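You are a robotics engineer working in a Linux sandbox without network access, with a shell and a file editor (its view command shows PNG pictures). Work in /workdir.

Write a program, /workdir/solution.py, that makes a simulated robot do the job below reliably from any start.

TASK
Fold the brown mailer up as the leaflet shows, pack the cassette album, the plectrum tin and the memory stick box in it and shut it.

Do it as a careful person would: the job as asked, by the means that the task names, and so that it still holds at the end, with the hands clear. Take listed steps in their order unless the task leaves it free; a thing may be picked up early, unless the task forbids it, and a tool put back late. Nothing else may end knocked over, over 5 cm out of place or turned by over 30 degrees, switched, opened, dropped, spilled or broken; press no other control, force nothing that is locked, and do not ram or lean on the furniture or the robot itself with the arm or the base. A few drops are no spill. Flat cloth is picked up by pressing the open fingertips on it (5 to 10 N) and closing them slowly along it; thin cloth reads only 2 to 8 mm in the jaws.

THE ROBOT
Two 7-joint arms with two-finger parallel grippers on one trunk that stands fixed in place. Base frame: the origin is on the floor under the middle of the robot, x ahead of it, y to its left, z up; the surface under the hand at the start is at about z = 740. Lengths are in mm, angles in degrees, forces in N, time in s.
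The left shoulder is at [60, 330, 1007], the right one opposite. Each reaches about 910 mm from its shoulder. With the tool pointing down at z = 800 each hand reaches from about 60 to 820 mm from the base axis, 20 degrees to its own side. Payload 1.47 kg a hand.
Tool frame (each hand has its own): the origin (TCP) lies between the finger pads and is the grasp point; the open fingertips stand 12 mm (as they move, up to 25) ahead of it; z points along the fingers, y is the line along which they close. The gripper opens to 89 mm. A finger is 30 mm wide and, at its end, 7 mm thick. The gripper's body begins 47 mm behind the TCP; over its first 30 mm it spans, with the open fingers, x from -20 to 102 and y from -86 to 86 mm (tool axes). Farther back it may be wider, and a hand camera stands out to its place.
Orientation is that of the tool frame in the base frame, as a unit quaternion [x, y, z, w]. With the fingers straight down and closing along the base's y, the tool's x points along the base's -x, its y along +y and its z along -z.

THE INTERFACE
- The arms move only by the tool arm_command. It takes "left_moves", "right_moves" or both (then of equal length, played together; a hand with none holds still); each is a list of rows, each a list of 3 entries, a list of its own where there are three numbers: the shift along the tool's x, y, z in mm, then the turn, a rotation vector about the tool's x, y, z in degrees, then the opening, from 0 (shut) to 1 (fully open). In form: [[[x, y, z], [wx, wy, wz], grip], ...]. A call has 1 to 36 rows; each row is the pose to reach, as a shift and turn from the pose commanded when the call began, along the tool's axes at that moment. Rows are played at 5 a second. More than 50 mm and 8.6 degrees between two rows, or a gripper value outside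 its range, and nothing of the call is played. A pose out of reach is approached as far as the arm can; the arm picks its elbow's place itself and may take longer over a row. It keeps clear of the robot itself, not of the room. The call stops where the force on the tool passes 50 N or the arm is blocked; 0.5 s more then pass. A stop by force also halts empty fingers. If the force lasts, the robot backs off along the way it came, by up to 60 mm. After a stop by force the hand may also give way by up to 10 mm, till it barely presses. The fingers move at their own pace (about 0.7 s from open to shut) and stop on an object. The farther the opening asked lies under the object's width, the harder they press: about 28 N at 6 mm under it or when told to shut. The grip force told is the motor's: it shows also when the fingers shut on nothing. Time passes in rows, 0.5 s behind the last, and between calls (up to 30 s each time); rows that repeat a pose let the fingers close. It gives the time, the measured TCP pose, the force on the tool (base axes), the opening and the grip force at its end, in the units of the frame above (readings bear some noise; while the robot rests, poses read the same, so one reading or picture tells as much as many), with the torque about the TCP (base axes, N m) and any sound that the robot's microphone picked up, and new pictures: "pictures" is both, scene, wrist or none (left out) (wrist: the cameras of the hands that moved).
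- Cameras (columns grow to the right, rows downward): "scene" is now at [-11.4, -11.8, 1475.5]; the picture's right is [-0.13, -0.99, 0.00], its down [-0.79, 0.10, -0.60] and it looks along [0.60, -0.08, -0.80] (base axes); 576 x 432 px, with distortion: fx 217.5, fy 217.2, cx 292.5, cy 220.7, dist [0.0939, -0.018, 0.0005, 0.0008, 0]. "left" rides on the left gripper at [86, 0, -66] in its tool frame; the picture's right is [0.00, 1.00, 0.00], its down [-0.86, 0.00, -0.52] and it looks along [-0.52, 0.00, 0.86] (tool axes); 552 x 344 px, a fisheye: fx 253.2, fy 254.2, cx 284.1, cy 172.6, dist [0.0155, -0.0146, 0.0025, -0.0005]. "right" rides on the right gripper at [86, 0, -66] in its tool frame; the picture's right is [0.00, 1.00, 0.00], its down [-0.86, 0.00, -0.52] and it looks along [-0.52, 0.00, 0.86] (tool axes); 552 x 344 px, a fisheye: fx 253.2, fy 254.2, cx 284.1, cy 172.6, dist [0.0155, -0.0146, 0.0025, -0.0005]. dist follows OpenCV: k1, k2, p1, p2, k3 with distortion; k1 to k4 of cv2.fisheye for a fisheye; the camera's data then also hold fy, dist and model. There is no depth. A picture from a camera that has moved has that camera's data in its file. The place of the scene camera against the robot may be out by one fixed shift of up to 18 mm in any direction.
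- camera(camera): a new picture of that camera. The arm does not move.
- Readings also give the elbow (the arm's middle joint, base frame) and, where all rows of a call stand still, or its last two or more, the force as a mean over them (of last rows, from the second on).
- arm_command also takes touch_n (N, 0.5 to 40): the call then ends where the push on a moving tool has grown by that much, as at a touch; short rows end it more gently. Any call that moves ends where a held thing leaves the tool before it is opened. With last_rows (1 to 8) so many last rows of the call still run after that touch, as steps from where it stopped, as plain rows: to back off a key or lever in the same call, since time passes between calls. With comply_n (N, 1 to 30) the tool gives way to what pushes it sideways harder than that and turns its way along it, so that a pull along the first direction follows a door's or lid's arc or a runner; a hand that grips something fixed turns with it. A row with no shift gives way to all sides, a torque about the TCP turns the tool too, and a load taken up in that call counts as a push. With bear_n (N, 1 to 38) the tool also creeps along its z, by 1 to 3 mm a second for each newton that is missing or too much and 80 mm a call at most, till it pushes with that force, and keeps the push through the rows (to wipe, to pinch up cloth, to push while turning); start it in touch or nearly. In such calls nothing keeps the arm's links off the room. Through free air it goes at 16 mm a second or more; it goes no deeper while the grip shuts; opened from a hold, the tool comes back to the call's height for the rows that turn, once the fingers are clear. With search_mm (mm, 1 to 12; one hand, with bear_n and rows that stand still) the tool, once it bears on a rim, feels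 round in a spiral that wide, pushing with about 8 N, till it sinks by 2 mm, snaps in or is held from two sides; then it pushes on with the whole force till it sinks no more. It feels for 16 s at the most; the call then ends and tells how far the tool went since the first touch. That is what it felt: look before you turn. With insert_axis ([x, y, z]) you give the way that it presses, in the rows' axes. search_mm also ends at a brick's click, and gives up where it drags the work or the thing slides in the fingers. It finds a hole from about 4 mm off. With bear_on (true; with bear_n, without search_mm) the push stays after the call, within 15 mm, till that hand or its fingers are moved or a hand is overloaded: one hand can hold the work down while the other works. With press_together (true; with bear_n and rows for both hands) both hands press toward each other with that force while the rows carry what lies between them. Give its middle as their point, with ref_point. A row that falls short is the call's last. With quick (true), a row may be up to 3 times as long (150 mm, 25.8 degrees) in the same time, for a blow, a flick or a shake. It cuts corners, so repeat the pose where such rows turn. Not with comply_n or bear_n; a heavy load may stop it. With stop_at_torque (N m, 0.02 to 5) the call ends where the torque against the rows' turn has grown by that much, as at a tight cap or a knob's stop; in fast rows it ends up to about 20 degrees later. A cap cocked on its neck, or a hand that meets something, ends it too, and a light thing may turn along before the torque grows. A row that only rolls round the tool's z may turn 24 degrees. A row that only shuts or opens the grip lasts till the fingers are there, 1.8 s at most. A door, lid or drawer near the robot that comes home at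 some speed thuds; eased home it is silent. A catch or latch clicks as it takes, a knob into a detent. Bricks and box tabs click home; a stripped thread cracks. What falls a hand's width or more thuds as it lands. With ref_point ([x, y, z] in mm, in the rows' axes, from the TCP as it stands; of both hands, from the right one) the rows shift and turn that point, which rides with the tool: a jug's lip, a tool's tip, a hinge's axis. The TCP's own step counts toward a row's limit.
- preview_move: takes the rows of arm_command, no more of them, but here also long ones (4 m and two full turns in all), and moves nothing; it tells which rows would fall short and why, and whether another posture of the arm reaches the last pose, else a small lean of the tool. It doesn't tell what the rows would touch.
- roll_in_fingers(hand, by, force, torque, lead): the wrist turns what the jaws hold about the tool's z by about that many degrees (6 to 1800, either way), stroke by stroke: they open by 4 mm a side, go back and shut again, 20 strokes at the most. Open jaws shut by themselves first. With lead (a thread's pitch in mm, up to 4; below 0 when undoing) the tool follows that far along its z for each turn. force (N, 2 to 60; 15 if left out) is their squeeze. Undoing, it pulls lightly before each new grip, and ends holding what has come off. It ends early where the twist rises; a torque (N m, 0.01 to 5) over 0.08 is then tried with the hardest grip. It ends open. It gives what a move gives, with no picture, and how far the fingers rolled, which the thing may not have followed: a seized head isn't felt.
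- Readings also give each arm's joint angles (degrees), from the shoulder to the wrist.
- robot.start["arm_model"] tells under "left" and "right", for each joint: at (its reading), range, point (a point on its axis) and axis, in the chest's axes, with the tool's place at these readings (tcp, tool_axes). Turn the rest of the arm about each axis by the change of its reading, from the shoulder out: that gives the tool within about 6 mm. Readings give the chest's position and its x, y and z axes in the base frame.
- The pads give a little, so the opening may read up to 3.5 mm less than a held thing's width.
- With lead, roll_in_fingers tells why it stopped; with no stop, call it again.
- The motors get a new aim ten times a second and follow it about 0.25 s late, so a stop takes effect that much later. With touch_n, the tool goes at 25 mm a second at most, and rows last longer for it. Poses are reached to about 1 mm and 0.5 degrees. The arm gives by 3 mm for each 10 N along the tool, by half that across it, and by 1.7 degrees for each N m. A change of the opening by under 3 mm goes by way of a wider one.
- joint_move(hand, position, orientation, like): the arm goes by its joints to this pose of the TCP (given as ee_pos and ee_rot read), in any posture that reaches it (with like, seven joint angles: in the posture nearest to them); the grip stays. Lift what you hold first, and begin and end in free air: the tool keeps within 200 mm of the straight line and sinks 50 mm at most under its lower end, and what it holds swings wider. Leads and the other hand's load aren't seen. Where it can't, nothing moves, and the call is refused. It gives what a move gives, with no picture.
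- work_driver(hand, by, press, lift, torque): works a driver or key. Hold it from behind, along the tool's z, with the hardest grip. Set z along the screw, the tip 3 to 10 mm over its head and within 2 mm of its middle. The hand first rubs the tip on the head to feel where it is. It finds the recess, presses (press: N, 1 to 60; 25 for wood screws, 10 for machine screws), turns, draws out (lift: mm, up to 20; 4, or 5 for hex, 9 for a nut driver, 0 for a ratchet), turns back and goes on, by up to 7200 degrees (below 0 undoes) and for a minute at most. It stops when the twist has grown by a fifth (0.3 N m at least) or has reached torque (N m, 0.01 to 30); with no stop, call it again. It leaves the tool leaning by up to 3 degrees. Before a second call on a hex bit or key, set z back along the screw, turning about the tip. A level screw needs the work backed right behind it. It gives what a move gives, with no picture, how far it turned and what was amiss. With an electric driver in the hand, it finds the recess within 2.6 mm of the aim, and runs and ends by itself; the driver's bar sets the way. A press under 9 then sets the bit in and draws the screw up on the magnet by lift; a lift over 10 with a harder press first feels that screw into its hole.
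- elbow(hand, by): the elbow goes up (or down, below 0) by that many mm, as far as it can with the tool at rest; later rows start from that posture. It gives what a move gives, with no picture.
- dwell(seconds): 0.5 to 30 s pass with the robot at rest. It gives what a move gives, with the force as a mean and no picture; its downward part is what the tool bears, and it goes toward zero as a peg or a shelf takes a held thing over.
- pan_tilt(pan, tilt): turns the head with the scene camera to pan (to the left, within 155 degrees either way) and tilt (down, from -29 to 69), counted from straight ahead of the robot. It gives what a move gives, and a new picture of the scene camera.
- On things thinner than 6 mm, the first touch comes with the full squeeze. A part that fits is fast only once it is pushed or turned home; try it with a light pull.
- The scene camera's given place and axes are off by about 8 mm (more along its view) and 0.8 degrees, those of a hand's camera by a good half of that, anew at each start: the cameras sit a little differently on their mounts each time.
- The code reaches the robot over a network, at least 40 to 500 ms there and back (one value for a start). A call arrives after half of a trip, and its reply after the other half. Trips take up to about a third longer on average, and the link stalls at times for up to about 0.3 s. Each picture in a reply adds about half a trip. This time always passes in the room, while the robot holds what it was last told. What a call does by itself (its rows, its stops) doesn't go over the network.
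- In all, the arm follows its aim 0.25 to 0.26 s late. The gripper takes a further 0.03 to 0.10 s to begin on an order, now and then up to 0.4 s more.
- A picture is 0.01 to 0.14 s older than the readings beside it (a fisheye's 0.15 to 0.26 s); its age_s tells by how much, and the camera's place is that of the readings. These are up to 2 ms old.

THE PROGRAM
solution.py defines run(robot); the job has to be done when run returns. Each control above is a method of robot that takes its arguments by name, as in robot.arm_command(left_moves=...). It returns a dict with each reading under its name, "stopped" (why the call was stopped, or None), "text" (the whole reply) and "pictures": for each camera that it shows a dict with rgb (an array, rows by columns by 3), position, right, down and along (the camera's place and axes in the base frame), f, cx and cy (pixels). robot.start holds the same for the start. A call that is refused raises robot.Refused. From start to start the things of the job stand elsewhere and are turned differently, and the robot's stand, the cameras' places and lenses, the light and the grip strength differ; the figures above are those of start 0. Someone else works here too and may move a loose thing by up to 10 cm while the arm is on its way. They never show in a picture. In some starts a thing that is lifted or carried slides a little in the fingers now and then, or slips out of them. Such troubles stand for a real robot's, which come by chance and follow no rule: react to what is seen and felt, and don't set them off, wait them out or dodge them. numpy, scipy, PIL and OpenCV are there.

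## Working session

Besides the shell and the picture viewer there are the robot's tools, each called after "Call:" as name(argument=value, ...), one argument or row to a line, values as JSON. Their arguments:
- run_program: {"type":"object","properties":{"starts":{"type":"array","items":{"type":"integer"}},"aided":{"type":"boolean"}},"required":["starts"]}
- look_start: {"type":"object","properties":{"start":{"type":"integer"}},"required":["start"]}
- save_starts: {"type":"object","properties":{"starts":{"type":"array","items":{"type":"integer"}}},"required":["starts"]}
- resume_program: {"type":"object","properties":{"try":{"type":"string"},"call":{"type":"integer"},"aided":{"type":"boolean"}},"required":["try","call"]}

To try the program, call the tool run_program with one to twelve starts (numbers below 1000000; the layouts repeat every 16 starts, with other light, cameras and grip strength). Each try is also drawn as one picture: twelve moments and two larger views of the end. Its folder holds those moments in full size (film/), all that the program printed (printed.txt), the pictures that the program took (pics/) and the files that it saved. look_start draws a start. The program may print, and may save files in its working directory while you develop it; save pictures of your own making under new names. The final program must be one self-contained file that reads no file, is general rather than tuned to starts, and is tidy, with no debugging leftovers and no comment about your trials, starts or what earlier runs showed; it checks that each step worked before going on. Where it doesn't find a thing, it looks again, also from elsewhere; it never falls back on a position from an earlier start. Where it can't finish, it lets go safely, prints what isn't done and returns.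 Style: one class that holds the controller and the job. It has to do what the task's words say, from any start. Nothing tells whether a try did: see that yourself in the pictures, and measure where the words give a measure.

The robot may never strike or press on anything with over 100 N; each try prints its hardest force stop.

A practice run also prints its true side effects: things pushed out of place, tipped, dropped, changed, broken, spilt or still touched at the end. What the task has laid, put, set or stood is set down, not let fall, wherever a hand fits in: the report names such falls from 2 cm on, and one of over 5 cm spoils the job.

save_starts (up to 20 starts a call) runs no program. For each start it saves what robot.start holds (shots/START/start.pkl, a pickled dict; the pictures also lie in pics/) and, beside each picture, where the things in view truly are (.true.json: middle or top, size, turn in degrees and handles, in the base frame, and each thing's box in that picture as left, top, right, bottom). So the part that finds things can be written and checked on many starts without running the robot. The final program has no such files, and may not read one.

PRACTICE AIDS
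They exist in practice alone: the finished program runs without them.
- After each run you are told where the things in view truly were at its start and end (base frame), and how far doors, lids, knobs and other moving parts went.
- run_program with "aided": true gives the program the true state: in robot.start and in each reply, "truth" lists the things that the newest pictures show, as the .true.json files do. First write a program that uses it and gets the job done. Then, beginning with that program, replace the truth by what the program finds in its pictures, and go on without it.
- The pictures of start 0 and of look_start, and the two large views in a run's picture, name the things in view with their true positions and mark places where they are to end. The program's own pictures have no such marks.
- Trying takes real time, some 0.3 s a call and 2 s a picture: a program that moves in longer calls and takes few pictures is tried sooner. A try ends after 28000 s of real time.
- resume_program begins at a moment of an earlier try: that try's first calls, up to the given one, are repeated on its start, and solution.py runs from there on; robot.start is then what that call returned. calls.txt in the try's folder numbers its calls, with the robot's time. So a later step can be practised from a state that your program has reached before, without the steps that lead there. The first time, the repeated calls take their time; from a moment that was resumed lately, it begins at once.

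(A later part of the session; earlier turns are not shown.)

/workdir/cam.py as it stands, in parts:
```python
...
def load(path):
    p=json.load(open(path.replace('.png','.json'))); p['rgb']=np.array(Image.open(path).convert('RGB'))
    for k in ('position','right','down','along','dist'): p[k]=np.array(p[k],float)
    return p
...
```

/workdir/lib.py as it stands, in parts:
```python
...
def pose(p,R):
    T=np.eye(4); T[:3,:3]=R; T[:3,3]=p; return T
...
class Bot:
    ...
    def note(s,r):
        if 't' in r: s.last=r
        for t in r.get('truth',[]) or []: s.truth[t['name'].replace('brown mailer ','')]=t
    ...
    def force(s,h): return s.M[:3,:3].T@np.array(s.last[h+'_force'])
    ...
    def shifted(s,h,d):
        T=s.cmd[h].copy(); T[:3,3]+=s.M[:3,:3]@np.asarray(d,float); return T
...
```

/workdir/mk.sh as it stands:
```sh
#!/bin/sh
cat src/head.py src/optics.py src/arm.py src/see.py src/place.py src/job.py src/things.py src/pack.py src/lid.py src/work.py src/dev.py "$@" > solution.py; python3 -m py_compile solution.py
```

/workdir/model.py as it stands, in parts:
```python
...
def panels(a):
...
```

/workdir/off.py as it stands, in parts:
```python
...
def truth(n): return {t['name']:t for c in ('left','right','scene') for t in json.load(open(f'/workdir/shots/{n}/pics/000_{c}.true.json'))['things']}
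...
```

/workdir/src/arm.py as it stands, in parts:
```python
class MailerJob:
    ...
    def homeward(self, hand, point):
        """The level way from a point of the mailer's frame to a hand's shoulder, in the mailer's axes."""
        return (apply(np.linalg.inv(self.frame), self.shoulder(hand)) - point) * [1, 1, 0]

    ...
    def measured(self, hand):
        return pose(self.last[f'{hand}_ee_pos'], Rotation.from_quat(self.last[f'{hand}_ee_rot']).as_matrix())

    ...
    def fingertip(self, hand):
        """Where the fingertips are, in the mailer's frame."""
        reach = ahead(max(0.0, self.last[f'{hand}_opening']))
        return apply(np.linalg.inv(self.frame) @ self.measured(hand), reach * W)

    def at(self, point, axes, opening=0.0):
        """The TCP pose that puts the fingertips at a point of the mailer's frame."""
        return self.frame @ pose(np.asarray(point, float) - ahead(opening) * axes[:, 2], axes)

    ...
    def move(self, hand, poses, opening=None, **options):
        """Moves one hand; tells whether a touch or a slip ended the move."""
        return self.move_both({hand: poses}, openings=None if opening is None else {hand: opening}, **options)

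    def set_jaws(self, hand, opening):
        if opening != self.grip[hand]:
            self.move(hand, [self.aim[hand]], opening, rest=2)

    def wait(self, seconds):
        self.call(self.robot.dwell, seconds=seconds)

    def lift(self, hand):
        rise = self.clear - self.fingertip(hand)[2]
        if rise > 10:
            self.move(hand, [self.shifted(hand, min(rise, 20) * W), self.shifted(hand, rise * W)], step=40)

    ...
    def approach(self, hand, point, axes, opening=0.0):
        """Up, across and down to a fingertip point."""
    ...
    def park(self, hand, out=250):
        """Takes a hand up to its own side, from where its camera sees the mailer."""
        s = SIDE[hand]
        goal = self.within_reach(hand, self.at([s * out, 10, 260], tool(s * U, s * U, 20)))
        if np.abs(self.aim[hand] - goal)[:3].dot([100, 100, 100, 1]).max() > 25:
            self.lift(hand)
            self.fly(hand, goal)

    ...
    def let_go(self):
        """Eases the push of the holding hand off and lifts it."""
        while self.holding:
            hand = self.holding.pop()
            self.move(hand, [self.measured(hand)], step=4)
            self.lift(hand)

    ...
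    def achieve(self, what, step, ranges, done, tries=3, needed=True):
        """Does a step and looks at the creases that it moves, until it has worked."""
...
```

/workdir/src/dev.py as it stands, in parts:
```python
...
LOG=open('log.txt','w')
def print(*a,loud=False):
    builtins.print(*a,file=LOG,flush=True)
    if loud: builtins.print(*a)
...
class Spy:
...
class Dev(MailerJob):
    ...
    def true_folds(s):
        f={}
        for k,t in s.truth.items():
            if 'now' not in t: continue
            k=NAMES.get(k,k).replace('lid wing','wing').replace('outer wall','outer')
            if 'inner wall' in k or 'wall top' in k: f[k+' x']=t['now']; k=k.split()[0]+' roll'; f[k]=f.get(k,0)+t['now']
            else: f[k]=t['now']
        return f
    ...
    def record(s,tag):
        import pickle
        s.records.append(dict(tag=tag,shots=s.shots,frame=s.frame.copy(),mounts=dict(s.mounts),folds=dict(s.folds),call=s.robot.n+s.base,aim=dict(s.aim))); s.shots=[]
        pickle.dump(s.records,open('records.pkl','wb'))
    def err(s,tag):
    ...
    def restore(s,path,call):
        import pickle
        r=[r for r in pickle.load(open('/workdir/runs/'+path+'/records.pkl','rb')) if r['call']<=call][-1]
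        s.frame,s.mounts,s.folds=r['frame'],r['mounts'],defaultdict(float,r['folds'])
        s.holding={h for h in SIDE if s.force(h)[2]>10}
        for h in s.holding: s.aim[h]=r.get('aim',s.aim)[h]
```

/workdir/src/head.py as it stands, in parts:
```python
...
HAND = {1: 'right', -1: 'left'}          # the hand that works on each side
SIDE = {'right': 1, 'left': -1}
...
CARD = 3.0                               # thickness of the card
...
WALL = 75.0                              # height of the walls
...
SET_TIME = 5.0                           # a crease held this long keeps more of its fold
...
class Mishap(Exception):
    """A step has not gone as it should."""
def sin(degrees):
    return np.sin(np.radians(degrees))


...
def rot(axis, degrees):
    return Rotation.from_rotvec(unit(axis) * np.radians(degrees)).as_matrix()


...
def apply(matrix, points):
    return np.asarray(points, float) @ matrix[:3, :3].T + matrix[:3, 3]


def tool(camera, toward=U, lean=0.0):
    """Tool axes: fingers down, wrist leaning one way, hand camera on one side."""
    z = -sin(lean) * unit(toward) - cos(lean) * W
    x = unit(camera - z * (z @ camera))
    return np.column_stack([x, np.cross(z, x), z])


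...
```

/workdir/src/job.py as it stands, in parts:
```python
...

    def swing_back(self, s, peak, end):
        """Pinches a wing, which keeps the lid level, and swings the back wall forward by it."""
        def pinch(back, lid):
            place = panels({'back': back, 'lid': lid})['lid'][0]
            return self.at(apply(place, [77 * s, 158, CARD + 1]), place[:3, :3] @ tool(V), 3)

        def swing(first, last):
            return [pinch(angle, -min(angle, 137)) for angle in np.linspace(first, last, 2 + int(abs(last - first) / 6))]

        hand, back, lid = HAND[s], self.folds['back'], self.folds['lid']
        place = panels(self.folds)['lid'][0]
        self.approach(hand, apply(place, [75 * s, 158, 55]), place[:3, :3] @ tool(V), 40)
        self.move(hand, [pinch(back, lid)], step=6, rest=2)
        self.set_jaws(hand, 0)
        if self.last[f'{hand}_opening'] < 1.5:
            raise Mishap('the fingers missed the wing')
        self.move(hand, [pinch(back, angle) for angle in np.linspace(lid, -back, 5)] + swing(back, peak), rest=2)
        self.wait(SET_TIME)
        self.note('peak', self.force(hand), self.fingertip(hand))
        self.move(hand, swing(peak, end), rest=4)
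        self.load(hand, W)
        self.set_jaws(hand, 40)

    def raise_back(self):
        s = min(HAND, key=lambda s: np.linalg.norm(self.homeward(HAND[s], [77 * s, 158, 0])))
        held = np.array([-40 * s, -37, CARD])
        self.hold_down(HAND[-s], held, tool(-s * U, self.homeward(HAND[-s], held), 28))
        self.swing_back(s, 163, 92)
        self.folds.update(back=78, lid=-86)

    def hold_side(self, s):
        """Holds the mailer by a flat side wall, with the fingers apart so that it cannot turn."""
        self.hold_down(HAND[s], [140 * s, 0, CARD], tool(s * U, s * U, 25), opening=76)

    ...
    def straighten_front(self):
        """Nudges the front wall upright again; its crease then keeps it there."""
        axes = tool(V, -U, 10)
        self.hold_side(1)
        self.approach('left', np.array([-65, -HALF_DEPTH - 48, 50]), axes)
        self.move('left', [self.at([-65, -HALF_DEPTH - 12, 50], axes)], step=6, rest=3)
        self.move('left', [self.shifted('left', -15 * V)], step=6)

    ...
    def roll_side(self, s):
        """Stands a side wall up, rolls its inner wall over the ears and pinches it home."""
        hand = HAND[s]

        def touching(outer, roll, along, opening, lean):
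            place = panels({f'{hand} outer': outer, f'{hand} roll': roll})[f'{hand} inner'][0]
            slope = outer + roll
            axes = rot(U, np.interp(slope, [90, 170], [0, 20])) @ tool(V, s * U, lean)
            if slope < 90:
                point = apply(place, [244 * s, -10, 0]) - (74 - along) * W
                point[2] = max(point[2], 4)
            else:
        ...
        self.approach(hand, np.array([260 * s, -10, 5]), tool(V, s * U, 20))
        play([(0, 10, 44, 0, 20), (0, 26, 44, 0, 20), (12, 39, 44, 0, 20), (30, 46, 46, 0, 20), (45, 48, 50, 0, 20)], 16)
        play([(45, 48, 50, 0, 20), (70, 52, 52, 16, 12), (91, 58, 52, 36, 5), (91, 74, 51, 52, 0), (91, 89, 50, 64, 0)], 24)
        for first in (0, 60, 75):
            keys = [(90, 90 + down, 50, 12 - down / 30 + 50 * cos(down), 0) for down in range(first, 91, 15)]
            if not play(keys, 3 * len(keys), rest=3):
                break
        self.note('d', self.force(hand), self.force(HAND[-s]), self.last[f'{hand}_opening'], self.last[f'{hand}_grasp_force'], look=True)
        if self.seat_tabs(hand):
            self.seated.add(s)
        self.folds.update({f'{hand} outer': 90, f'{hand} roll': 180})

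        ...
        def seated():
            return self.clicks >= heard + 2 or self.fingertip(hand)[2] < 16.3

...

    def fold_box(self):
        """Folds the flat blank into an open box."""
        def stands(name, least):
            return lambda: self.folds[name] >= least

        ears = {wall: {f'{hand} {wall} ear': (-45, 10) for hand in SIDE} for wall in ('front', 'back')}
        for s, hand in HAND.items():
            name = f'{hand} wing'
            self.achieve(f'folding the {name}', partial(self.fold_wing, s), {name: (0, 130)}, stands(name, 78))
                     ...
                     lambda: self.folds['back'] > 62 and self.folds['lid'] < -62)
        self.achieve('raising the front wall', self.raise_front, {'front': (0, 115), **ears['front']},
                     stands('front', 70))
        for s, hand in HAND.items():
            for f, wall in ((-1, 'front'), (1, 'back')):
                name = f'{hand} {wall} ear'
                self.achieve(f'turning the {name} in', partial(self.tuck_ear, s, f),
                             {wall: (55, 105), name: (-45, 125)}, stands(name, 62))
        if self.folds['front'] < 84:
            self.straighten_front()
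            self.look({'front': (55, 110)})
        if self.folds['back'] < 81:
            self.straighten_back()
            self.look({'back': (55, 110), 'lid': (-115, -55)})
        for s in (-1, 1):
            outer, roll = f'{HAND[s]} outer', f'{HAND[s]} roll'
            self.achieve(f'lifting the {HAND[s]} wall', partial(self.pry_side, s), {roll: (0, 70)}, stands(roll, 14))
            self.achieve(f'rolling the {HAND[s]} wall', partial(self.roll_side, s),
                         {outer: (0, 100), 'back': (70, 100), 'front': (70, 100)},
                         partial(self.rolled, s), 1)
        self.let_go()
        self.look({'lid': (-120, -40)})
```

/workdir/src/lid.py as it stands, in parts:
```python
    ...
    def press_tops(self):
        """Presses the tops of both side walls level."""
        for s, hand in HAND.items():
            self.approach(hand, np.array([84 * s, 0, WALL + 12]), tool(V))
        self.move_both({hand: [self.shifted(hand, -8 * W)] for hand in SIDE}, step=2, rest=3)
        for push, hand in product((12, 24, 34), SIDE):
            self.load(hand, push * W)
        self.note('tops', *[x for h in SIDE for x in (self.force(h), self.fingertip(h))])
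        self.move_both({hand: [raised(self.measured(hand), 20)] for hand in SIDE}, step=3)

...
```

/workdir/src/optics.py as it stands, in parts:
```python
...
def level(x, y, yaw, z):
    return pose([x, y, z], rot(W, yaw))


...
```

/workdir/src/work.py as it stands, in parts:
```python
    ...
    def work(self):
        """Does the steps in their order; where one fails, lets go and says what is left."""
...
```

```bash
cd /workdir && rm -f runs/*/records.pkl.tmp; python3 - <<'E'
p='src/dev.py'; s=open(p).read()
s=s.replace("""        pickle.dump(s.records,open('records.pkl','wb'))""","""        pickle.dump([{**r,'shots':[]} for r in s.records],open('records.pkl','wb'))
        if len(s.records)>1: s.records[-2]['shots']=[]""")
s=s.replace("aim=dict(s.aim)))","aim=dict(s.aim),seated=set(s.seated)))")
s=s.replace("        s.holding={h for h in SIDE if s.force(h)[2]>10}","        s.seated=r.get('seated',set())\n        s.holding={h for h in SIDE if s.force(h)[2]>10}")
s+='''
    def hinges(s,tag,cams=('scene','left','right'),only=('left','back','front')):
        T={}
        for c in cams: T.update({t['name'].replace('brown mailer ',''):t for t in s.robot.camera(camera=c)['truth']})
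        s.truth.update(T)
        print(s.robot.n,tag,*[x for h in ('left','right') for x in (s.force(h),s.fingertip(h))],'%.1f/%.0f'%(s.last['left_opening'],s.last['left_grasp_force']),' '.join('%s=%.1f'%(''.join(w[0] for w in k.split()),t['now']) for k,t in sorted(T.items()) if 'now' in t and k.split()[0] in only and 'wing' not in k),loud=True)
'''
open(p,'w').write(s)
E
cat > x15.py <<'E'

def run(robot):
    j=Dev(robot); j.quiet=j.quiet+('height','slid','grasp','pry','top')
    j.frame=level(403.2,84.8,-79.5,740); j.hinges('start'); m=j.truth['brown mailer']; j.frame=level(*m['centre'][:2],m['yaw'],740)
    j.folds=defaultdict(float,j.true_folds()); j.grip['left']=8; j.grip['right']=76; j.holding={'right'}
    j.move('left',[j.shifted('left',-6*W)],step=2,rest=4); j.hinges('down')
    j.load('left',25*W); j.hinges('25')
    j.let_go(); j.park('right'); j.hinges('free')
    j.load('left',32*W); j.hinges('32'); j.folds.update(j.true_folds())
    s=1; hand='right'
    def pinch(back, lid):
        place = panels({'back': back, 'lid': lid})['lid'][0]
        return j.at(apply(place, [77 * s, 158, CARD + 1]), place[:3, :3] @ tool(V), 3)
    back,lid=j.folds['back'],j.folds['lid']; place = panels(j.folds)['lid'][0]
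    j.approach(hand, apply(place, [75 * s, 158, 55]), place[:3, :3] @ tool(V), 40)
    j.move(hand, [pinch(back, lid)], step=6, rest=2); j.set_jaws(hand,0); j.hinges('pinched')
    for b in (88,92,96):
        j.move(hand,[pinch(b,-b)],step=2,rest=4); j.hinges('back %d clicks %d'%(b,j.clicks))
    j.load('left',32*W); j.hinges('32 clicks %d'%j.clicks)
    j.set_jaws('left',4); j.hinges('jaws 4 clicks %d'%j.clicks)
    j.load('left',38*W); j.hinges('38 clicks %d'%j.clicks)
E
./mk.sh x15.py
```

```text
(no output)
```

Call:
resume_program(
  try="086_start19",
  call=333,
  aided=true,
)

```text
start 19: the program ran to its end; ended at 733 s after 64 calls; force stops 0; side effects: order box right dust is still touched; order box left side is still touched; order box left roll is still touched; order box left inner is still touched; picture: runs/087_start19/film.png
truly, at the start (base frame, mm): brown mailer middle [375.0, 81.0, 741.0], turned -78.0 degrees; cassette album middle [490.0, 367.0, 774.0], turned -24.0 degrees; brown mailer inside top [379.0, 82.0, 743.0], turned -78.0 degrees; plectrum tin middle [305.0, -125.0, 748.0], turned 96.0 degrees; memory stick box middle [640.0, -194.0, 748.0], turned 30.0 degrees; brown mailer right inner wall middle [417.0, -122.0, 741.0], turned to 0.0 degrees (shut 90.0, open 0.0); brown mailer right wall top middle [409.0, -82.0, 741.0], turned to 0.0 degrees (shut 90.0, open 0.0); brown mailer right outer wall middle [401.0, -42.0, 741.0], turned to -0.0 degrees (shut 90.0, open 0.0); brown mailer left back ear middle [443.0, 208.0, 741.0], turned to 0.0 degrees (shut 90.0, open 0.0); brown mailer left wall top middle [341.0, 244.0, 741.0], turned to 0.0 degrees (shut 90.0, open 0.0); brown mailer left inner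 wall middle [333.0, 284.0, 741.0], turned to 0.0 degrees (shut 90.0, open 0.0); brown mailer left outer wall middle [349.0, 204.0, 741.0], turned to -0.0 degrees (shut 90.0, open 0.0); green-dot piano key middle [370.0, -341.0, 748.0], turned -88.0 degrees; brown mailer left lid wing middle [535.0, 222.0, 741.0], turned to 0.0 degrees (shut 90.0, open 0.0); brown mailer right back ear middle [488.0, -8.0, 741.0], turned to 0.0 degrees (shut 90.0, open 0.0); brown mailer right front ear middle [307.0, -46.0, 741.0], turned to -0.0 degrees (shut 90.0, open 0.0)
truly, at the end (base frame, mm): brown mailer middle [403.0, 83.0, 743.0], turned -80.0 degrees; cassette album middle [490.0, 367.0, 774.0], turned -24.0 degrees; brown mailer inside top [407.0, 83.0, 744.0], turned -80.0 degrees; plectrum tin middle [305.0, -125.0, 748.0], turned 96.0 degrees; memory stick box middle [640.0, -194.0, 748.0], turned 30.0 degrees; brown mailer left inner wall middle [390.0, 164.0, 779.0], turned to 90.0 degrees (shut 90.0, open 0.0); brown mailer left outer wall middle [388.0, 170.0, 779.0], turned to 90.0 degrees (shut 90.0, open 0.0); brown mailer right lid wing middle [524.0, 26.0, 846.0], turned to 89.2 degrees (shut 90.0, open 0.0); brown mailer left wall top middle [389.0, 167.0, 816.0], turned to 90.4 degrees (shut 90.0, open 0.0); brown mailer right back ear middle [449.0, 1.0, 779.0], turned to 82.8 degrees (shut 90.0, open 0.0); brown mailer lid middle [512.0, 102.0, 818.0], turned to -91.2 degrees (shut 90.0, open 0.0); brown mailer front wall middle [344.0, 73.0, 779.0], turned to 84.6 degrees (shut 90.0, open 0.0); brown mailer back wall middle [458.0, 92.0, 780.0], turned to 91.0 degrees (shut 90.0, open 0.0); brown mailer right front ear middle [384.0, -13.0, 782.0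], turned to 74.8 degrees (shut 90.0, open 0.0); brown mailer right outer wall middle [425.0, -42.0, 744.0], turned to -0.1 degrees (shut 90.0, open 0.0); brown mailer tuck flap middle [599.0, 117.0, 817.0], turned to -0.0 degrees (shut 90.0, open 0.0)
truly, parts that move: brown mailer right inner wall turns from 90 (shut) to 0 (open) degrees: 0 at the start, -0.1 to 0 on the way, -0.1 at the end; brown mailer right wall top turns from 90 (shut) to 0 (open) degrees: 0 at the start, 0 to 1.5 on the way, 1.2 at the end; brown mailer right outer wall turns from 90 (shut) to 0 (open) degrees: -0 at the start, -0.2 to 5.7 on the way, -0.1 at the end; brown mailer left back ear turns from 90 (shut) to 0 (open) degrees: 0 at the start, -67.7 to 137.8 on the way, 89.5 at the end; brown mailer left wall top turns from 90 (shut) to 0 (open) degrees: 0 at the start, 0 to 90.4 on the way, 90.4 at the end; brown mailer left inner wall turns from 90 (shut) to 0 (open) degrees: 0 at the start, -0.1 to 123.1 on the way, 90 at the end; brown mailer left outer wall turns from 90 (shut) to 0 (open) degrees: -0 at the start, -0.2 to 90.4 on the way, 90 at the end; brown mailer left lid wing turns from 90 (shut) to 0 (open) degrees: 0 at the start, 0 to 162.3 on the way, 90.1 at the end
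3 start [3.4 0.8 4.1] [-82.3  -8.9  27.5] [-0.8 -1.7 26.1] [141.5  -1.8   8.1] 11.8/10 bw=79.2 fw=84.6 lbe=90.0 lfe=90.0 liw=122.9 low=90.4 lwt=53.7
7 down [ 0.7 -1.  11.2] [-84.   -9.9  24. ] [-0.6 -1.2 25.7] [140.1  -5.7   8.1] 11.1/8 bw=79.6 fw=84.6 lbe=90.0 liw=121.8 low=90.4 lwt=56.4
14 25 [-1.3 -1.1 24.3] [-84.4 -10.8  18.8] [-1.1 -1.2 25.7] [140.1  -5.7   8.1] 9.1/5 bw=80.7 fw=84.6 lbe=90.0 liw=118.9 low=90.3 lwt=60.7
21 free [-0.9 -0.5  4.3] [-84.4 -11.5  19. ] [-0.1  0.7  0.8] [251.7  10.1 266.6] 9.1/4 bw=81.4 fw=84.6 lbe=89.9 lfe=89.9 liw=117.6 low=90.3 lwt=62.1
30 32 [-0.7 -1.9 31. ] [-84.1 -11.1  16.2] [-0.2 -0.1 -0.1] [251.9   9.6 266.9] 9.5/4 bw=82.9 fw=84.6 lbe=89.5 lfe=89.5 liw=98.6 low=89.8 lwt=81.7
38 pinched [ 0.2 -0.4 28.4] [-84.4 -11.3  15.5] [1.3 0.6 0.9] [77.6 93.6 76.6] 9.5/5 bw=83.6 fw=84.6 lbe=89.5 lfe=89.5 liw=93.8 low=89.6 lwt=86.6
42 back 88 clicks 2 [-0.8 -0.4 27.8] [-84.6 -11.5  15.3] [2.6 2.  1. ] [76.8 86.4 79.9] 9.5/5 bw=89.1 fw=84.6 lbe=89.5 liw=92.2 low=89.8 lwt=88.2
46 back 92 clicks 2 [-0.7 -1.1 28.9] [-84.4 -11.6  15.3] [2.7 4.  1. ] [78.  82.3 80. ] 9.5/4 bw=91.0 fw=84.6 lbe=89.5 liw=91.8 low=89.7 lwt=88.6
50 back 96 clicks 2 [-0.4 -1.2 28.1] [-84.4 -11.9  15.4] [3.5 6.3 0.8] [79.2 80.1 80.4] 9.5/5 bw=91.0 fw=84.6 liw=91.5 low=89.8 lwt=88.8
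56 32 clicks 2 [-1.5  0.1 32.5] [-84.6 -12.3  15.1] [3.7 5.8 0.9] [79.1 79.8 80.3] 9.5/4 bw=91.0 fw=84.6 liw=90.3 low=89.9 lwt=90.1
60 jaws 4 clicks 2 [-1.9 -1.9 34.5] [-84.6 -12.4  15. ] [3.4 5.9 1. ] [79.1 79.6 80.2] 9.5/14 bw=91.0 fw=84.6 liw=90.1 low=90.0 lwt=90.3
64 38 clicks 2 [-1.3 -1.7 38. ] [-84.7 -12.5  15. ] [2.9 6.  1.4] [79.1 79.5 80.3] 9.5/14 bw=91.0 fw=84.6 liw=90.0 low=90.0 lwt=90.4
```

```bash
cd /workdir && python3 - <<'E'
p='src/job.py'; s=open(p).read()
a=s.index('    def swing_back('); b=s.index('    def raise_back(')
s=s[:a]+'''    def on_wing(self, s, back, lid):
        """The pose of a hand that pinches a wing by its root."""
        place = panels({'back': back, 'lid': lid})['lid'][0]
        return self.at(apply(place, [77 * s, 158, CARD + 1]), place[:3, :3] @ tool(V), 3)

    def swing(self, s, first, last):
        """The poses in which a hand on a wing swings the back wall and keeps the lid level."""
        return [self.on_wing(s, angle, -min(angle, 137))
                for angle in np.linspace(first, last, 2 + int(abs(last - first) / 6))]

    def draw_back(self, s, angle):
        """Pinches a wing and draws the back wall to an angle by it."""
        hand, back, lid = HAND[s], self.folds['back'], self.folds['lid']
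        place = panels(self.folds)['lid'][0]
        self.approach(hand, apply(place, [75 * s, 158, 55]), place[:3, :3] @ tool(V), 40)
        self.move(hand, [self.on_wing(s, back, lid)], step=6, rest=2)
        self.set_jaws(hand, 0)
        if self.last[f'{hand}_opening'] < 1.5:
            raise Mishap('the fingers missed the wing')
        self.move(hand, [self.on_wing(s, back, each) for each in np.linspace(lid, -back, 5)]
                  + self.swing(s, back, angle), rest=2)

    def swing_back(self, s, peak, end):
        """Folds the back wall over to the peak angle, holds it there, brings it back and lets go."""
        self.draw_back(s, peak)
        self.wait(SET_TIME)
        self.note('peak', self.force(HAND[s]), self.fingertip(HAND[s]))
        self.move(HAND[s], self.swing(s, peak, end), rest=4)
        self.load(HAND[s], W)
        self.set_jaws(HAND[s], 40)

'''+s[b:]
open(p,'w').write(s)
E
cat > x15.py <<'E'

def run(robot):
    j=Dev(robot); j.quiet=j.quiet+('height','slid','grasp','pry','top')
    j.frame=level(403.2,84.8,-79.5,740); j.hinges('start'); m=j.truth['brown mailer']; j.frame=level(*m['centre'][:2],m['yaw'],740)
    j.folds=defaultdict(float,j.true_folds()); j.grip['left']=8; j.grip['right']=76; j.holding={'right'}
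    j.folds.update(back=82,lid=-88)
    j.move('left',[j.shifted('left',-6*W)],step=2,rest=4); j.hinges('down')
    Spy.v=True
    j.let_go(); j.draw_back(1,91); Spy.v=False; j.hinges('drawn')
    for f in (12,17,22,27,32):
        j.load('left',f*W); j.hinges('%d clicks %d'%(f,j.clicks))
E
./mk.sh x15.py
```

```text
(no output)
```

Call:
resume_program(
  try="086_start19",
  call=333,
  aided=true,
)

```text
start 19: the program ran to its end; ended at 731 s after 53 calls; force stops 0; side effects: order box right dust is still touched; order box left side is still touched; order box left roll is still touched; order box left inner is still touched; picture: runs/088_start19/film.png
truly, at the start (base frame, mm): brown mailer middle [375.0, 81.0, 741.0], turned -78.0 degrees; cassette album middle [490.0, 367.0, 774.0], turned -24.0 degrees; brown mailer inside top [379.0, 82.0, 743.0], turned -78.0 degrees; plectrum tin middle [305.0, -125.0, 748.0], turned 96.0 degrees; memory stick box middle [640.0, -194.0, 748.0], turned 30.0 degrees; brown mailer right inner wall middle [417.0, -122.0, 741.0], turned to 0.0 degrees (shut 90.0, open 0.0); brown mailer right wall top middle [409.0, -82.0, 741.0], turned to 0.0 degrees (shut 90.0, open 0.0); brown mailer right outer wall middle [401.0, -42.0, 741.0], turned to -0.0 degrees (shut 90.0, open 0.0); brown mailer left back ear middle [443.0, 208.0, 741.0], turned to 0.0 degrees (shut 90.0, open 0.0); brown mailer left wall top middle [341.0, 244.0, 741.0], turned to 0.0 degrees (shut 90.0, open 0.0); brown mailer left inner wall middle [333.0, 284.0, 741.0], turned to 0.0 degrees (shut 90.0, open 0.0); brown mailer left outer wall middle [349.0, 204.0, 741.0], turned to -0.0 degrees (shut 90.0, open 0.0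); green-dot piano key middle [370.0, -341.0, 748.0], turned -88.0 degrees; brown mailer left lid wing middle [535.0, 222.0, 741.0], turned to 0.0 degrees (shut 90.0, open 0.0); brown mailer right back ear middle [488.0, -8.0, 741.0], turned to 0.0 degrees (shut 90.0, open 0.0); brown mailer right front ear middle [307.0, -46.0, 741.0], turned to -0.0 degrees (shut 90.0, open 0.0)
truly, at the end (base frame, mm): brown mailer middle [401.0, 84.0, 742.0], turned -80.0 degrees; cassette album middle [490.0, 367.0, 774.0], turned -24.0 degrees; brown mailer inside top [405.0, 85.0, 743.0], turned -80.0 degrees; plectrum tin middle [305.0, -125.0, 748.0], turned 96.0 degrees; memory stick box middle [640.0, -194.0, 748.0], turned 30.0 degrees; brown mailer left inner wall middle [386.0, 165.0, 780.0], turned to 93.0 degrees (shut 90.0, open 0.0); brown mailer left outer wall middle [385.0, 171.0, 779.0], turned to 89.6 degrees (shut 90.0, open 0.0); brown mailer right lid wing middle [529.0, 29.0, 844.0], turned to 89.7 degrees (shut 90.0, open 0.0); brown mailer left wall top middle [386.0, 168.0, 817.0], turned to 87.3 degrees (shut 90.0, open 0.0); brown mailer left back ear middle [419.0, 174.0, 779.0], turned to 89.5 degrees (shut 90.0, open 0.0); brown mailer right back ear middle [450.0, 3.0, 780.0], turned to 82.8 degrees (shut 90.0, open 0.0); brown mailer lid middle [516.0, 105.0, 816.0], turned to -85.8 degrees (shut 90.0, open 0.0); brown mailer front wall middle [342.0, 73.0, 779.0], turned to 84.6 degrees (shut 90.0, open 0.0); brown mailer back wall middle [459.0, 94.0, 779.0], turned to 85.6 degrees (shut 90.0, open 0.0); brown mailer right front ear middle [382.0, -13.0, 780.0], turned to 74.8 degrees (shut 90.0, open 0.0); brown mailer tuck flap middle [603.0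, 121.0, 816.0], turned to -0.0 degrees (shut 90.0, open 0.0)
truly, parts that move: brown mailer right inner wall turns from 90 (shut) to 0 (open) degrees: 0 at the start, -0.1 to 0 on the way, -0.1 at the end; brown mailer right wall top turns from 90 (shut) to 0 (open) degrees: 0 at the start, 0 to 1.2 on the way, 1 at the end; brown mailer right outer wall turns from 90 (shut) to 0 (open) degrees: -0 at the start, -0.1 to 0.1 on the way, 0.1 at the end; brown mailer left back ear turns from 90 (shut) to 0 (open) degrees: 0 at the start, 0 to 90 on the way, 89.5 at the end; brown mailer left wall top turns from 90 (shut) to 0 (open) degrees: 0 at the start, 0 to 87.3 on the way, 87.3 at the end; brown mailer left inner wall turns from 90 (shut) to 0 (open) degrees: 0 at the start, 0 to 123.1 on the way, 93 at the end; brown mailer left outer wall turns from 90 (shut) to 0 (open) degrees: -0 at the start, -0 to 90.4 on the way, 89.6 at the end; brown mailer left lid wing turns from 90 (shut) to 0 (open) degrees: 0 at the start, 0 to 90.1 on the way, 90.1 at the end
3 start [3.4 0.8 4.1] [-82.3  -8.9  27.5] [-0.8 -1.7 26.1] [141.5  -1.8   8.1] 11.8/10 bw=79.2 fw=84.6 lbe=90.0 liw=122.9 low=90.4 lwt=53.7
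7 down [ 0.4 -1.1 11.3] [-84.2  -9.9  23.6] [-1.  -1.5 26. ] [140.1  -5.7   8.1] 10.7/7 bw=79.6 fw=84.6 lbe=90.0 liw=121.8 low=90.4 lwt=56.4
19 drawn [-3.1 -5.7  2.7] [-84.7 -11.9  22.4] [4.2 6.9 1.7] [80.6 86.6 80.4] 9.9/6 bw=80.9 fw=84.6 lbe=90.0 liw=119.1 low=90.3 lwt=60.6
28 12 clicks 0 [-2.7 -1.7 12.4] [-85.3 -12.4  19.7] [3.1 2.6 2.3] [78.6 83.8 79.6] 9.7/5 bw=84.3 fw=84.6 lbe=89.9 liw=117.8 low=90.3 lwt=62.0
34 17 clicks 0 [-1.9 -1.4 17.2] [-85.8 -12.5  18.3] [2.5 1.7 2.5] [77.8 83.  79.8] 9.7/4 bw=85.3 fw=84.6 lbe=89.5 liw=106.6 low=89.8 lwt=73.6
40 22 clicks 2 [-1.7 -0.7 21.1] [-85.9 -12.7  17.4] [2.3 1.6 2.8] [77.6 83.  79.9] 9.7/5 bw=85.5 fw=84.6 lbe=89.5 liw=99.9 low=89.7 lwt=80.4
48 27 clicks 2 [-0.7  0.2 28.9] [-86.  -12.6  16.6] [1.8 1.7 2.8] [77.3 82.9 80. ] 9.7/5 bw=85.6 fw=84.6 lbe=89.5 liw=93.8 low=89.6 lwt=86.5
53 32 clicks 2 [-0.6 -1.7 33.6] [-86.1 -12.6  16.4] [2.1 1.8 2.6] [77.2 82.8 80.1] 9.7/5 bw=85.6 fw=84.6 lbe=89.5 liw=93.0 low=89.6 lwt=87.3
```

```bash
cd /workdir; grep "  \. \|  !" runs/088_start19/log.txt
```

```text
   . 8 arm_command r L [ 0.6 -0.8  9. ] [371.6 163.5 786.7] R [-1.1  0.5 25.6]
   . 9 arm_command r L [-1.8 -0.1 -0.2] [369.5 163.2 785.7] R [1.6 0.2 4.3]
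   . 10 arm_command r L [-0.2 -0.2  0.2] [371.7 163.6 786.1] R [-0.2 -0.4 -1.3]
   . 11 joint_move r L [-0.2 -1.2  0.1] [371.7 163.7 786.2] R [ 0.3 -0.8 -0.4]
   . 12 arm_command r L [0.7 0.5 0. ] [371.6 163.6 786.2] R [-0.7 -1.   0.4]
   . 13 arm_command r L [-0.5 -0.5 -0.9] [371.6 163.6 786.2] R [-0.8 -0.3  0.2]
   . 14 arm_command r L [ 0.6  0.6 -1.1] [371.7 163.6 786.2] R [0.9 0.  0.9]
   . 15 arm_command r L [-1.4  0.5  0.5] [371.4 163.9 786. ] R [ 0.9 -0.5  0.2]
   . 16 arm_command r L [-4.9  2.3  3. ] [369.7 163.3 785.8] R [ 7.6 -2.5  2.4]
  ! 36 heard: click, click
```

```bash
cd /workdir && python3 - <<'E'
p='src/job.py'; s=open(p).read()
s=s.replace('''        """The pose of a hand that pinches a wing by its root."""
        place = panels({'back': back, 'lid': lid})['lid'][0]
        return self.at(apply(place, [77 * s, 158, CARD + 1]), place[:3, :3] @ tool(V), 3)
''','''        """The pose of a hand that has pinched a wing by its root, straight from above, and moves with the lid."""
        slope = self.folds['back'] + self.folds['lid']
        root = apply(panels({'back': back, 'lid': lid})['lid'][0], [77 * s, 158, CARD + 1 + 15 * abs(sin(slope))])
        return self.at(root, rot(U, back + lid - slope) @ tool(V), 3)
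''')
s=s.replace('''        place = panels(self.folds)['lid'][0]
        self.approach(hand, apply(place, [75 * s, 158, 55]), place[:3, :3] @ tool(V), 40)
''','''        self.approach(hand, apply(panels(self.folds)['lid'][0], [75 * s, 158, 0]) + 55 * W, tool(V), 40)
''')
s=s.replace('''    def raise_back(self):
        s = min(HAND, key=lambda s: np.linalg.norm(self.homeward(HAND[s], [77 * s, 158, 0])))
''','''    def nearer_wing(self):
        return min(HAND, key=lambda s: np.linalg.norm(self.homeward(HAND[s], [77 * s, 158, 0])))

    def raise_back(self):
        s = self.nearer_wing()
''')
s=s.replace('''        self.hold_side(1)
        self.swing_back(-1, 102, 94)
''','''        s = -1 if np.linalg.norm(self.homeward('left', [-77, 100, 0])) < 620 else self.nearer_wing()
        self.hold_side(-s)
        self.swing_back(s, 102, 94)
''')
a=s.index("        if self.seat_tabs(hand):"); b=s.index('    def fold_box(')
s=s[:a]+'''        self.seat_tabs(s, heard)
        self.folds.update({f'{hand} outer': 90, f'{hand} roll': 180})

    def seat_tabs(self, s, heard):
        """With a rolled wall between the jaws, presses its top with the palm until the tabs click.

        The ear of a leaning back wall props that top up; then the other hand draws the wall upright.
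        """
        hand, helper = HAND[s], HAND[-s]

        def press(*pushes):
            for push in pushes:
                self.load(hand, push * W)
                self.note('load', self.force(hand), self.fingertip(hand), self.last[f'{hand}_opening'], self.force(helper))
                if self.clicks > heard:
                    self.seated.add(s)
                    break
            self.move(hand, [pose(self.measured(hand)[:3, 3], self.aim[hand][:3, :3])], step=5)
            return s in self.seated

        self.move(hand, [self.shifted(hand, -6 * W)], step=2, rest=4)
        if not press(24, 31):
            self.let_go()
            self.draw_back(-s, 92)
            for opening in (8, 3, 8):
                self.set_jaws(hand, opening)
                if press(24, 31, 37, 42):
                    break
                self.set_jaws(hand, 0)
            self.load(helper, W)
            self.set_jaws(helper, 40)
            self.lift(helper)
        self.set_jaws(hand, 44)

'''+s[b:]
s=s.replace('''        """Stands a side wall up, rolls its inner wall over the ears and pinches it home."""
        hand = HAND[s]
''','''        """Stands a side wall up, rolls its inner wall over the ears and pinches it home."""
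        hand, heard = HAND[s], self.clicks
''')
a=s.index("        if self.folds['front'] < 84:"); b=s.index('        for s in (-1, 1):')
s=s[:a]+'''        self.achieve('straightening the front wall', self.straighten_front, {'front': (55, 110)},
                     stands('front', 84), 2, needed=False)
        self.achieve('straightening the back wall', self.straighten_back, {'back': (55, 110), 'lid': (-115, -55)},
                     stands('back', 79), 2, needed=False)
'''+s[b:]
open(p,'w').write(s)
p='src/lid.py'; s=open(p).read()
s=s.replace("np.array([84 * s, 0, WALL + 12])","np.array([82.5 * s, 0, WALL + 12])")
open(p,'w').write(s)
E
cat > x16.py <<'E'

def print(*a,loud=False):
    builtins.print(*a,file=LOG,flush=True)
    if loud or isinstance(a[0],str) and a[0][0].isalpha(): builtins.print(*a)
def run(robot):
    j=Dev(robot); j.quiet=j.quiet+('height','slid','grasp','pry','top')
    j.restore('086_start24',313); j.base=313; j.grip['right']=76
    j.place_blank=lambda: None
    j.work()
E
./mk.sh x16.py
```

```text
(no output)
```

Call:
resume_program(
  try="086_start24",
  call=313,
  aided=true,
)

```text
start 24: the program ran to its end; ended at 1476 s after 372 calls; force stops 0; side effects: none; picture: runs/089_start24/film.png
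truly, at the start (base frame, mm): brown mailer middle [560.0, 9.0, 741.0], turned -110.0 degrees; cassette album middle [771.0, 167.0, 774.0], turned -42.0 degrees; brown mailer inside top [564.0, 7.0, 743.0], turned -110.0 degrees; plectrum tin middle [746.0, -285.0, 748.0], turned 20.0 degrees; memory stick box middle [620.0, -357.0, 748.0], turned -141.0 degrees; brown mailer left front ear middle [511.0, 144.0, 741.0], turned to -0.0 degrees (shut 90.0, open 0.0); brown mailer front wall middle [472.0, 40.0, 741.0], turned to -0.0 degrees (shut 90.0, open 0.0); brown mailer left outer wall middle [603.0, 127.0, 741.0], turned to -0.0 degrees (shut 90.0, open 0.0); brown mailer left wall top middle [617.0, 166.0, 741.0], turned to 0.0 degrees (shut 90.0, open 0.0); brown mailer right front ear middle [436.0, -64.0, 741.0], turned to -0.0 degrees (shut 90.0, open 0.0); brown mailer left inner wall middle [631.0, 203.0, 741.0], turned to 0.0 degrees (shut 90.0, open 0.0); brown mailer right inner wall middle [490.0, -186.0, 741.0], turned to 0.0 degrees (shut 90.0, open 0.0); brown mailer right wall top middle [504.0, -148.0, 741.0], turned to 0.0 degrees (shut 90.0, open 0.0); brown mailer left back ear middle [685.0, 81.0, 741.0], turned to 0.0 degrees (shut 90.0, open 0.0); brown mailer right outer wall middle [517.0, -110.0, 741.0], turned to -0.0 degrees (shut 90.0, open 0.0); brown mailer back wall middle [649.0, -23.0, 741.0], turned to -0.0 degrees (shut 90.0, open 0.0)
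truly, at the end (base frame, mm): brown mailer right wall top middle [471.0, -129.0, 817.0], turned to 84.4 degrees (shut 90.0, open 0.0); brown mailer left wall top middle [506.0, 38.0, 817.0], turned to 78.6 degrees (shut 90.0, open 0.0); brown mailer right lid wing middle [479.0, -123.0, 794.0], turned to 89.2 degrees (shut 90.0, open 0.0); brown mailer right outer wall middle [470.0, -132.0, 779.0], turned to 89.6 degrees (shut 90.0, open 0.0); brown mailer right inner wall middle [472.0, -125.0, 780.0], turned to 95.0 degrees (shut 90.0, open 0.0); brown mailer left lid wing middle [510.0, 26.0, 794.0], turned to 95.6 degrees (shut 90.0, open 0.0); brown mailer left outer wall middle [507.0, 41.0, 779.0], turned to 89.7 degrees (shut 90.0, open 0.0); green-dot piano key middle [520.0, -440.0, 748.0], turned -88.0 degrees; brown mailer left inner wall middle [505.0, 34.0, 781.0], turned to 100.8 degrees (shut 90.0, open 0.0); brown mailer lid middle [497.0, -47.0, 822.0], turned to 89.0 degrees (shut 90.0, open 0.0); black piano key middle [540.0, -492.0, 753.0], turned -89.0 degrees; brown mailer tuck flap middle [439.0, -35.0, 794.0], turned to 88.2 degrees (shut 90.0, open 0.0); brown mailer back wall middle [547.0, -58.0, 779.0], turned to 85.1 degrees (shut 90.0, open 0.0); brown mailer front wall middle [429.0, -33.0, 778.0], turned to 83.9 degrees (shut 90.0, open 0.0); microphone body middle [770.0, 390.0, 799.0], turned -90.0 degrees; red-dot piano key middle [520.0, -547.0, 748.0], turned -92.0 degrees
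truly, parts that move: brown mailer left front ear turns from 90 (shut) to 0 (open) degrees: -0 at the start, -27.8 to 139.5 on the way, 89.5 at the end; brown mailer front wall turns from 90 (shut) to 0 (open) degrees: -0 at the start, -0 to 148.3 on the way, 83.9 at the end; brown mailer left outer wall turns from 90 (shut) to 0 (open) degrees: -0 at the start, -0.2 to 90.4 on the way, 89.7 at the end; brown mailer left wall top turns from 90 (shut) to 0 (open) degrees: 0 at the start, 0 to 80.3 on the way, 78.6 at the end; brown mailer right front ear turns from 90 (shut) to 0 (open) degrees: -0 at the start, -27.8 to 141.6 on the way, 89.5 at the end; brown mailer left inner wall turns from 90 (shut) to 0 (open) degrees: 0 at the start, -0.1 to 123.2 on the way, 100.8 at the end; brown mailer right inner wall turns from 90 (shut) to 0 (open) degrees: 0 at the start, -0.1 to 109.7 on the way, 95 at the end; brown mailer right wall top turns from 90 (shut) to 0 (open) degrees: 0 at the start, 0 to 84.8 on the way, 84.4 at the end
Stopped, as shutting the lid did not work. Not done: shut the mailer.
```

```bash
cd /workdir; cut -c1-170 runs/089_start24/log.txt
```

```text
23 peak [1.9 7.  4.9] [79.7 72.5 85.8]
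31 LOOK t=778 q=0.42 [502.  -39.4 -93.6] err [ 0.   1.6 -0.6]  b=82(82) l=-87(-84)
46 LOOK t=800 q=0.34 [502.8 -39.7 -93.5] err [ 0.8  2.3 -0.5]  
58 LOOK t=826 q=0.35 [502.4 -39.6 -93.7] err [-0.6  2.4 -0.7]  lr=23
64 LOOK t=833 q=0.43 [502.5 -40.2 -93.7] err [ 0.5  1.8 -0.7]  
75 LOOK t=850 q=0.41 [502.3 -39.6 -93.6] err [ 0.3  2.4 -0.6]  
81 d [ 1.8 -1.2  6.1] [-1.4 -0.4 25.5] 11.5 12.1
87 load [ 0.3 -0.1 22.8] [-82.6 -10.4  19.4] 9.3 [-1.3  0.1 25.4]
90 load [ 0.2 -0.1 29.8] [-82.7 -10.8  18.3] 9.3 [-1.2  0.3 25.4]
  ! 101 heard: click, click
103 load [-1.2 -1.7 24.1] [-84.1 -11.1  17.2] 9.7 [3.9 1.8 2.5]
114 LOOK t=929 q=0.40 [499.5 -39.7 -93.7] err [-1.5  1.3  0.3]  lo=91(90) b=89 f=86
124 LOOK t=946 q=0.41 [500.  -38.3 -93.6] err [-1.   2.7  0.4] tilt 1 
135 LOOK t=970 q=0.41 [499.7 -38.8 -93.8] err [-1.3  1.2  0.2]  rr=21
141 d [ 0.9 -4.5 13.7] [-0.3  0.3 25. ] 20.1 21.1
  ! 144 heard: click, click
148 load [-0.1  1.7 22.3] [ 85.8 -13.5  16.2] 9.6 [-0.6  0.8 24.9]
154 LOOK t=1015 q=0.42 [497.6 -38.2 -93.8] err [-2.4  1.8  0.2]  ro=90 b=87(91) f=87(84)
160 LOOK t=1022 q=0.41 [497.8 -39.1 -94.8] err [-3.2  0.9 -0.8]  l=-87
163   seen scene white 16 69/60 [218.  262.4   0. ] ('err', [-4.8, 6.8, -0.3, -1.2], 0)
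167   seen right white 16 65/57 [223.  266.3   0. ] ('err', [-1.4, 1.6, -0.3, -0.5], 0)
169   seen right white 16 56/48 [223.1 269.5   0. ] ('err', [1.8, 1.2, -0.3, -0.0], 0)
172 picked 42.1 27.5 [ 0.  -0.   0.3]
173 carried 42.1 [ 1.1  0.5 -0.4]
175 LOOK t=1048 q=0.40 [497.9 -39.1 -95.7] err [-3.1  0.9 -1.7]  
178 down 0.6 [-0.1  0.4  0.5] 42.1
184 packed plectrum tin 1356
188   seen scene blue 16 78/86 [301.1 148.2   0. ] ('err', [-4.3, 3.6, -0.3, 0.2], 0)
192   seen right blue 16 67/71 [303.6 153.7   0. ] ('err', [0.9, 0.6, -0.3, -0.7], 0)
194   seen right blue 16 72/69 [303.2 153.9   0. ] ('err', [1.2, 1.0, -0.3, -0.7], 0)
197 picked 39.0 26.9 [-0.1 -0.2  0.2]
198 carried 39.0 [ 0.4 -0.4  0.2]
200 LOOK t=1096 q=0.40 [497.7 -39.1 -95.5] err [-3.3  0.9 -1.5]  
203 down 0.4 [ 0.  -0.1  1.3] 39.0
209 packed memory stick box 1964
213   seen scene orange 69 72/78 [-228.4  251.5    0. ] ('err', [-1.0, -2.9, 0.2, -2.8], 0)
213   seen scene orange 17 60/62 [-232.6  272.4    0. ] ('err', [20.2, -0.8, -25.8, -20.8], 0)
217   seen left orange 69 80/38 [-232.2  252.8    0. ] ('err', [0.6, 0.7, 0.2, -0.4], 0)
217   seen left orange 17 19/15 [-213.9  245.2    0. ] ('err', [-8.7, -16.8, -25.8, 1.1], 0)
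219   seen left orange 69 70/74 [-231.7  252.6    0. ] ('err', [0.3, 0.3, 0.2, -0.4], 0)
219   seen left orange 17 20/23 [-252.2  264.2    0. ] ('err', [13.9, 19.6, -25.8, -0.7], 0)
222 picked 16.9 22.2 [-0.1  0.1 -0. ]
223 carried 16.9 [ 0.1 -0.2  0.3]
225 LOOK t=1144 q=0.40 [498.4 -39.1 -93.9] err [-2.6  0.9  0.1]  
228 down 12.7 [-0.1  0.6 -1.1] 16.9
229 firmer -0.1 [-0.7 -0.3  2.7] 16.9
236 packed cassette album 1912
236 hand 1 3.0 13.9
242 pinch 3.0 [-0.   0.2 -0.2]
243 raised [-0.3  0.  -0.6]
250 LOOK t=1194 q=0.40 [506.1 -37.4 -95. ] err [-0.9  0.6 -1. ]  b=91(91) l=-66(-86)
256 pinch 2.6 [ 0.2 -0.2 -0.1]
257 raised [ 0.4  0.3 -0.3]
264 LOOK t=1220 q=0.37 [506.9 -35.1 -96.5] err [-1.1  0.9 -0.5]  b=91 l=-41
281 pinch 3.3 [0.2 0.4 0. ]
282 peak [-2.3  1.1  2. ] [-3.4 -0.  25.8]
283 returned [2.6 1.4 3.1] [-3.5  0.1 25.3]
289 LOOK t=1272 q=0.37 [507.1 -35.5 -96.9] err [ 0.1  1.5 -0.9]  l=-37(-34) fp=66(60)
295 led [ 0.1 -1.7  0.8] [ 24.7 -14.6  95.3]
296 down [ 0.7 -0.9  6.4] [ 25.7 -37.8  70.9]
298 pressed [ 0.6 -1.1  8.5] [ 25.8 -37.5  70.7]
307 LOOK t=1326 q=0.49 [507.3 -37.4 -97.2] err [ 0.3  1.6 -0.2]  l=83(84) fp=108(94)
323 led [ 0.5 -1.   3. ] [ 22.5 -19.2  74.8]
324 down [ 2.6 -1.1 13. ] [ 21.9 -41.4  73.2]
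327 pressed [ 0.7 -0.2 11.6] [ 21.8 -41.6  73.4]
336 LOOK t=1388 q=0.37 [ 496.   -43.9 -102.3] err [-11.   -4.9  -5.3]  l=83(89) fp=67(88)
349 LOOK t=1412 q=0.36 [ 497.4  -44.2 -102.8] err [-9.6 -5.2 -5.8]  
355 led [-0.2 -0.   0. ] [ 25.3 -49.7 115.6]
356 down [ 4.2 -0.6 10.8] [ 24.2 -70.4  73.3]
359 pressed [ 2.5 -0.6 10. ] [ 24.3 -70.   73.4]
368 LOOK t=1466 q=0.40 [ 493.5  -45.4 -101.6] err [-13.5  -6.4  -4.6]  l=83(89) fp=89(88)
Stopped, as shutting the lid did not work. Not done: shut the mailer.
```

```bash
cd /workdir && ls runs/089_start24/pics | grep png | tr '\n' ' ' | cut -c1-2400; grep -n camera runs/089_start24/calls.txt | awk '{print $1}' | tr '\n' ' ' | tail -c 700
```

```text
361_left.png 365_scene.png 366_right.png 367_left.png 376_scene.png 377_right.png 391_scene.png 392_right.png 396_scene.png 397_right.png 398_left.png 406_scene.png 407_left.png 418_scene.png 419_left.png 423_scene.png 424_right.png 425_left.png 435_scene.png 436_left.png 474_scene.png 475_right.png 476_left.png 485_scene.png 486_right.png 496_scene.png 497_right.png 515_scene.png 516_right.png 520_scene.png 521_right.png 522_left.png 525_scene.png 529_right.png 531_right.png 536_scene.png 537_left.png 546_right.png 550_scene.png 554_right.png 556_right.png 561_scene.png 562_left.png 571_right.png 575_scene.png 579_left.png 581_left.png 586_scene.png 587_right.png 598_right.png 610_scene.png 611_right.png 612_left.png 624_scene.png 625_right.png 626_left.png 636_scene.png 637_right.png 650_scene.png 651_right.png 667_scene.png 668_right.png 669_left.png 679_scene.png 680_right.png 696_scene.png 697_right.png 698_left.png 710_scene.png 711_right.png 728_scene.png 729_right.png 730_left.png 
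246 255:255 256:256 265:265 266:266 270:270 271:271 272:272 283:283 284:284 293:293 294:294 303:303 304:304 312:312 313:313 317:317 318:318 319:319 328:328 329:329 343:343 344:344 348:348 349:349 350:350 358:358 359:359 370:370 371:371 375:375 376:376 377:377 387:387 388:388 425:425 426:426 427:427 436:436 437:437 447:447 448:448 466:466 467:467 471:471 472:472 473:473 476:476 480:480 482:482 487:487 488:488 497:497 501:501 505:505 507:507 512:512 513:513 522:522 526:526 530:530 532:532 537:537 538:538 549:549 561:561 562:562 563:563 575:575 576:576 577:577 587:587 588:588 601:601 602:602 618:618 619:619 620:620 630:630 631:631 647:647 648:648 649:649 661:661 662:662 679:679 680:680 681:681 
```

```bash
cd /workdir && cat > m.py <<'E'
import sys,glob,cv2,numpy as np
from PIL import Image
# m.py run cols scale [x0,y0,x1,y1] names...
run,cols,sc=sys.argv[1],int(sys.argv[2]),float(sys.argv[3]); rest=sys.argv[4:]; ims=[]; box=None
for n in rest:
    if ',' in n: box=list(map(int,n.split(','))); continue
    i=np.array(Image.open(glob.glob(f'runs/{run}/pics/{n}*.png')[0]).convert('RGB'))
    if box: i=i[box[1]:box[3],box[0]:box[2]]
    i=cv2.resize(np.uint8(255*(i/255)**0.7),None,fx=sc,fy=sc,interpolation=cv2.INTER_CUBIC); cv2.putText(i,n,(4,18),0,0.6,(255,255,0),2); ims.append(i)
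w=max(i.shape[1] for i in ims); h=max(i.shape[0] for i in ims); o=np.zeros((h*-(-len(ims)//cols),w*cols,3),np.uint8)
for k,i in enumerate(ims): o[k//cols*h:k//cols*h+i.shape[0],k%cols*w:k%cols*w+i.shape[1]]=i
Image.fromarray(o).save('v/a.png')
E
python3 m.py 089_start24 3 1.7 160,20,410,260 546 571 598 651 668 669
```

```text
(no output)
```

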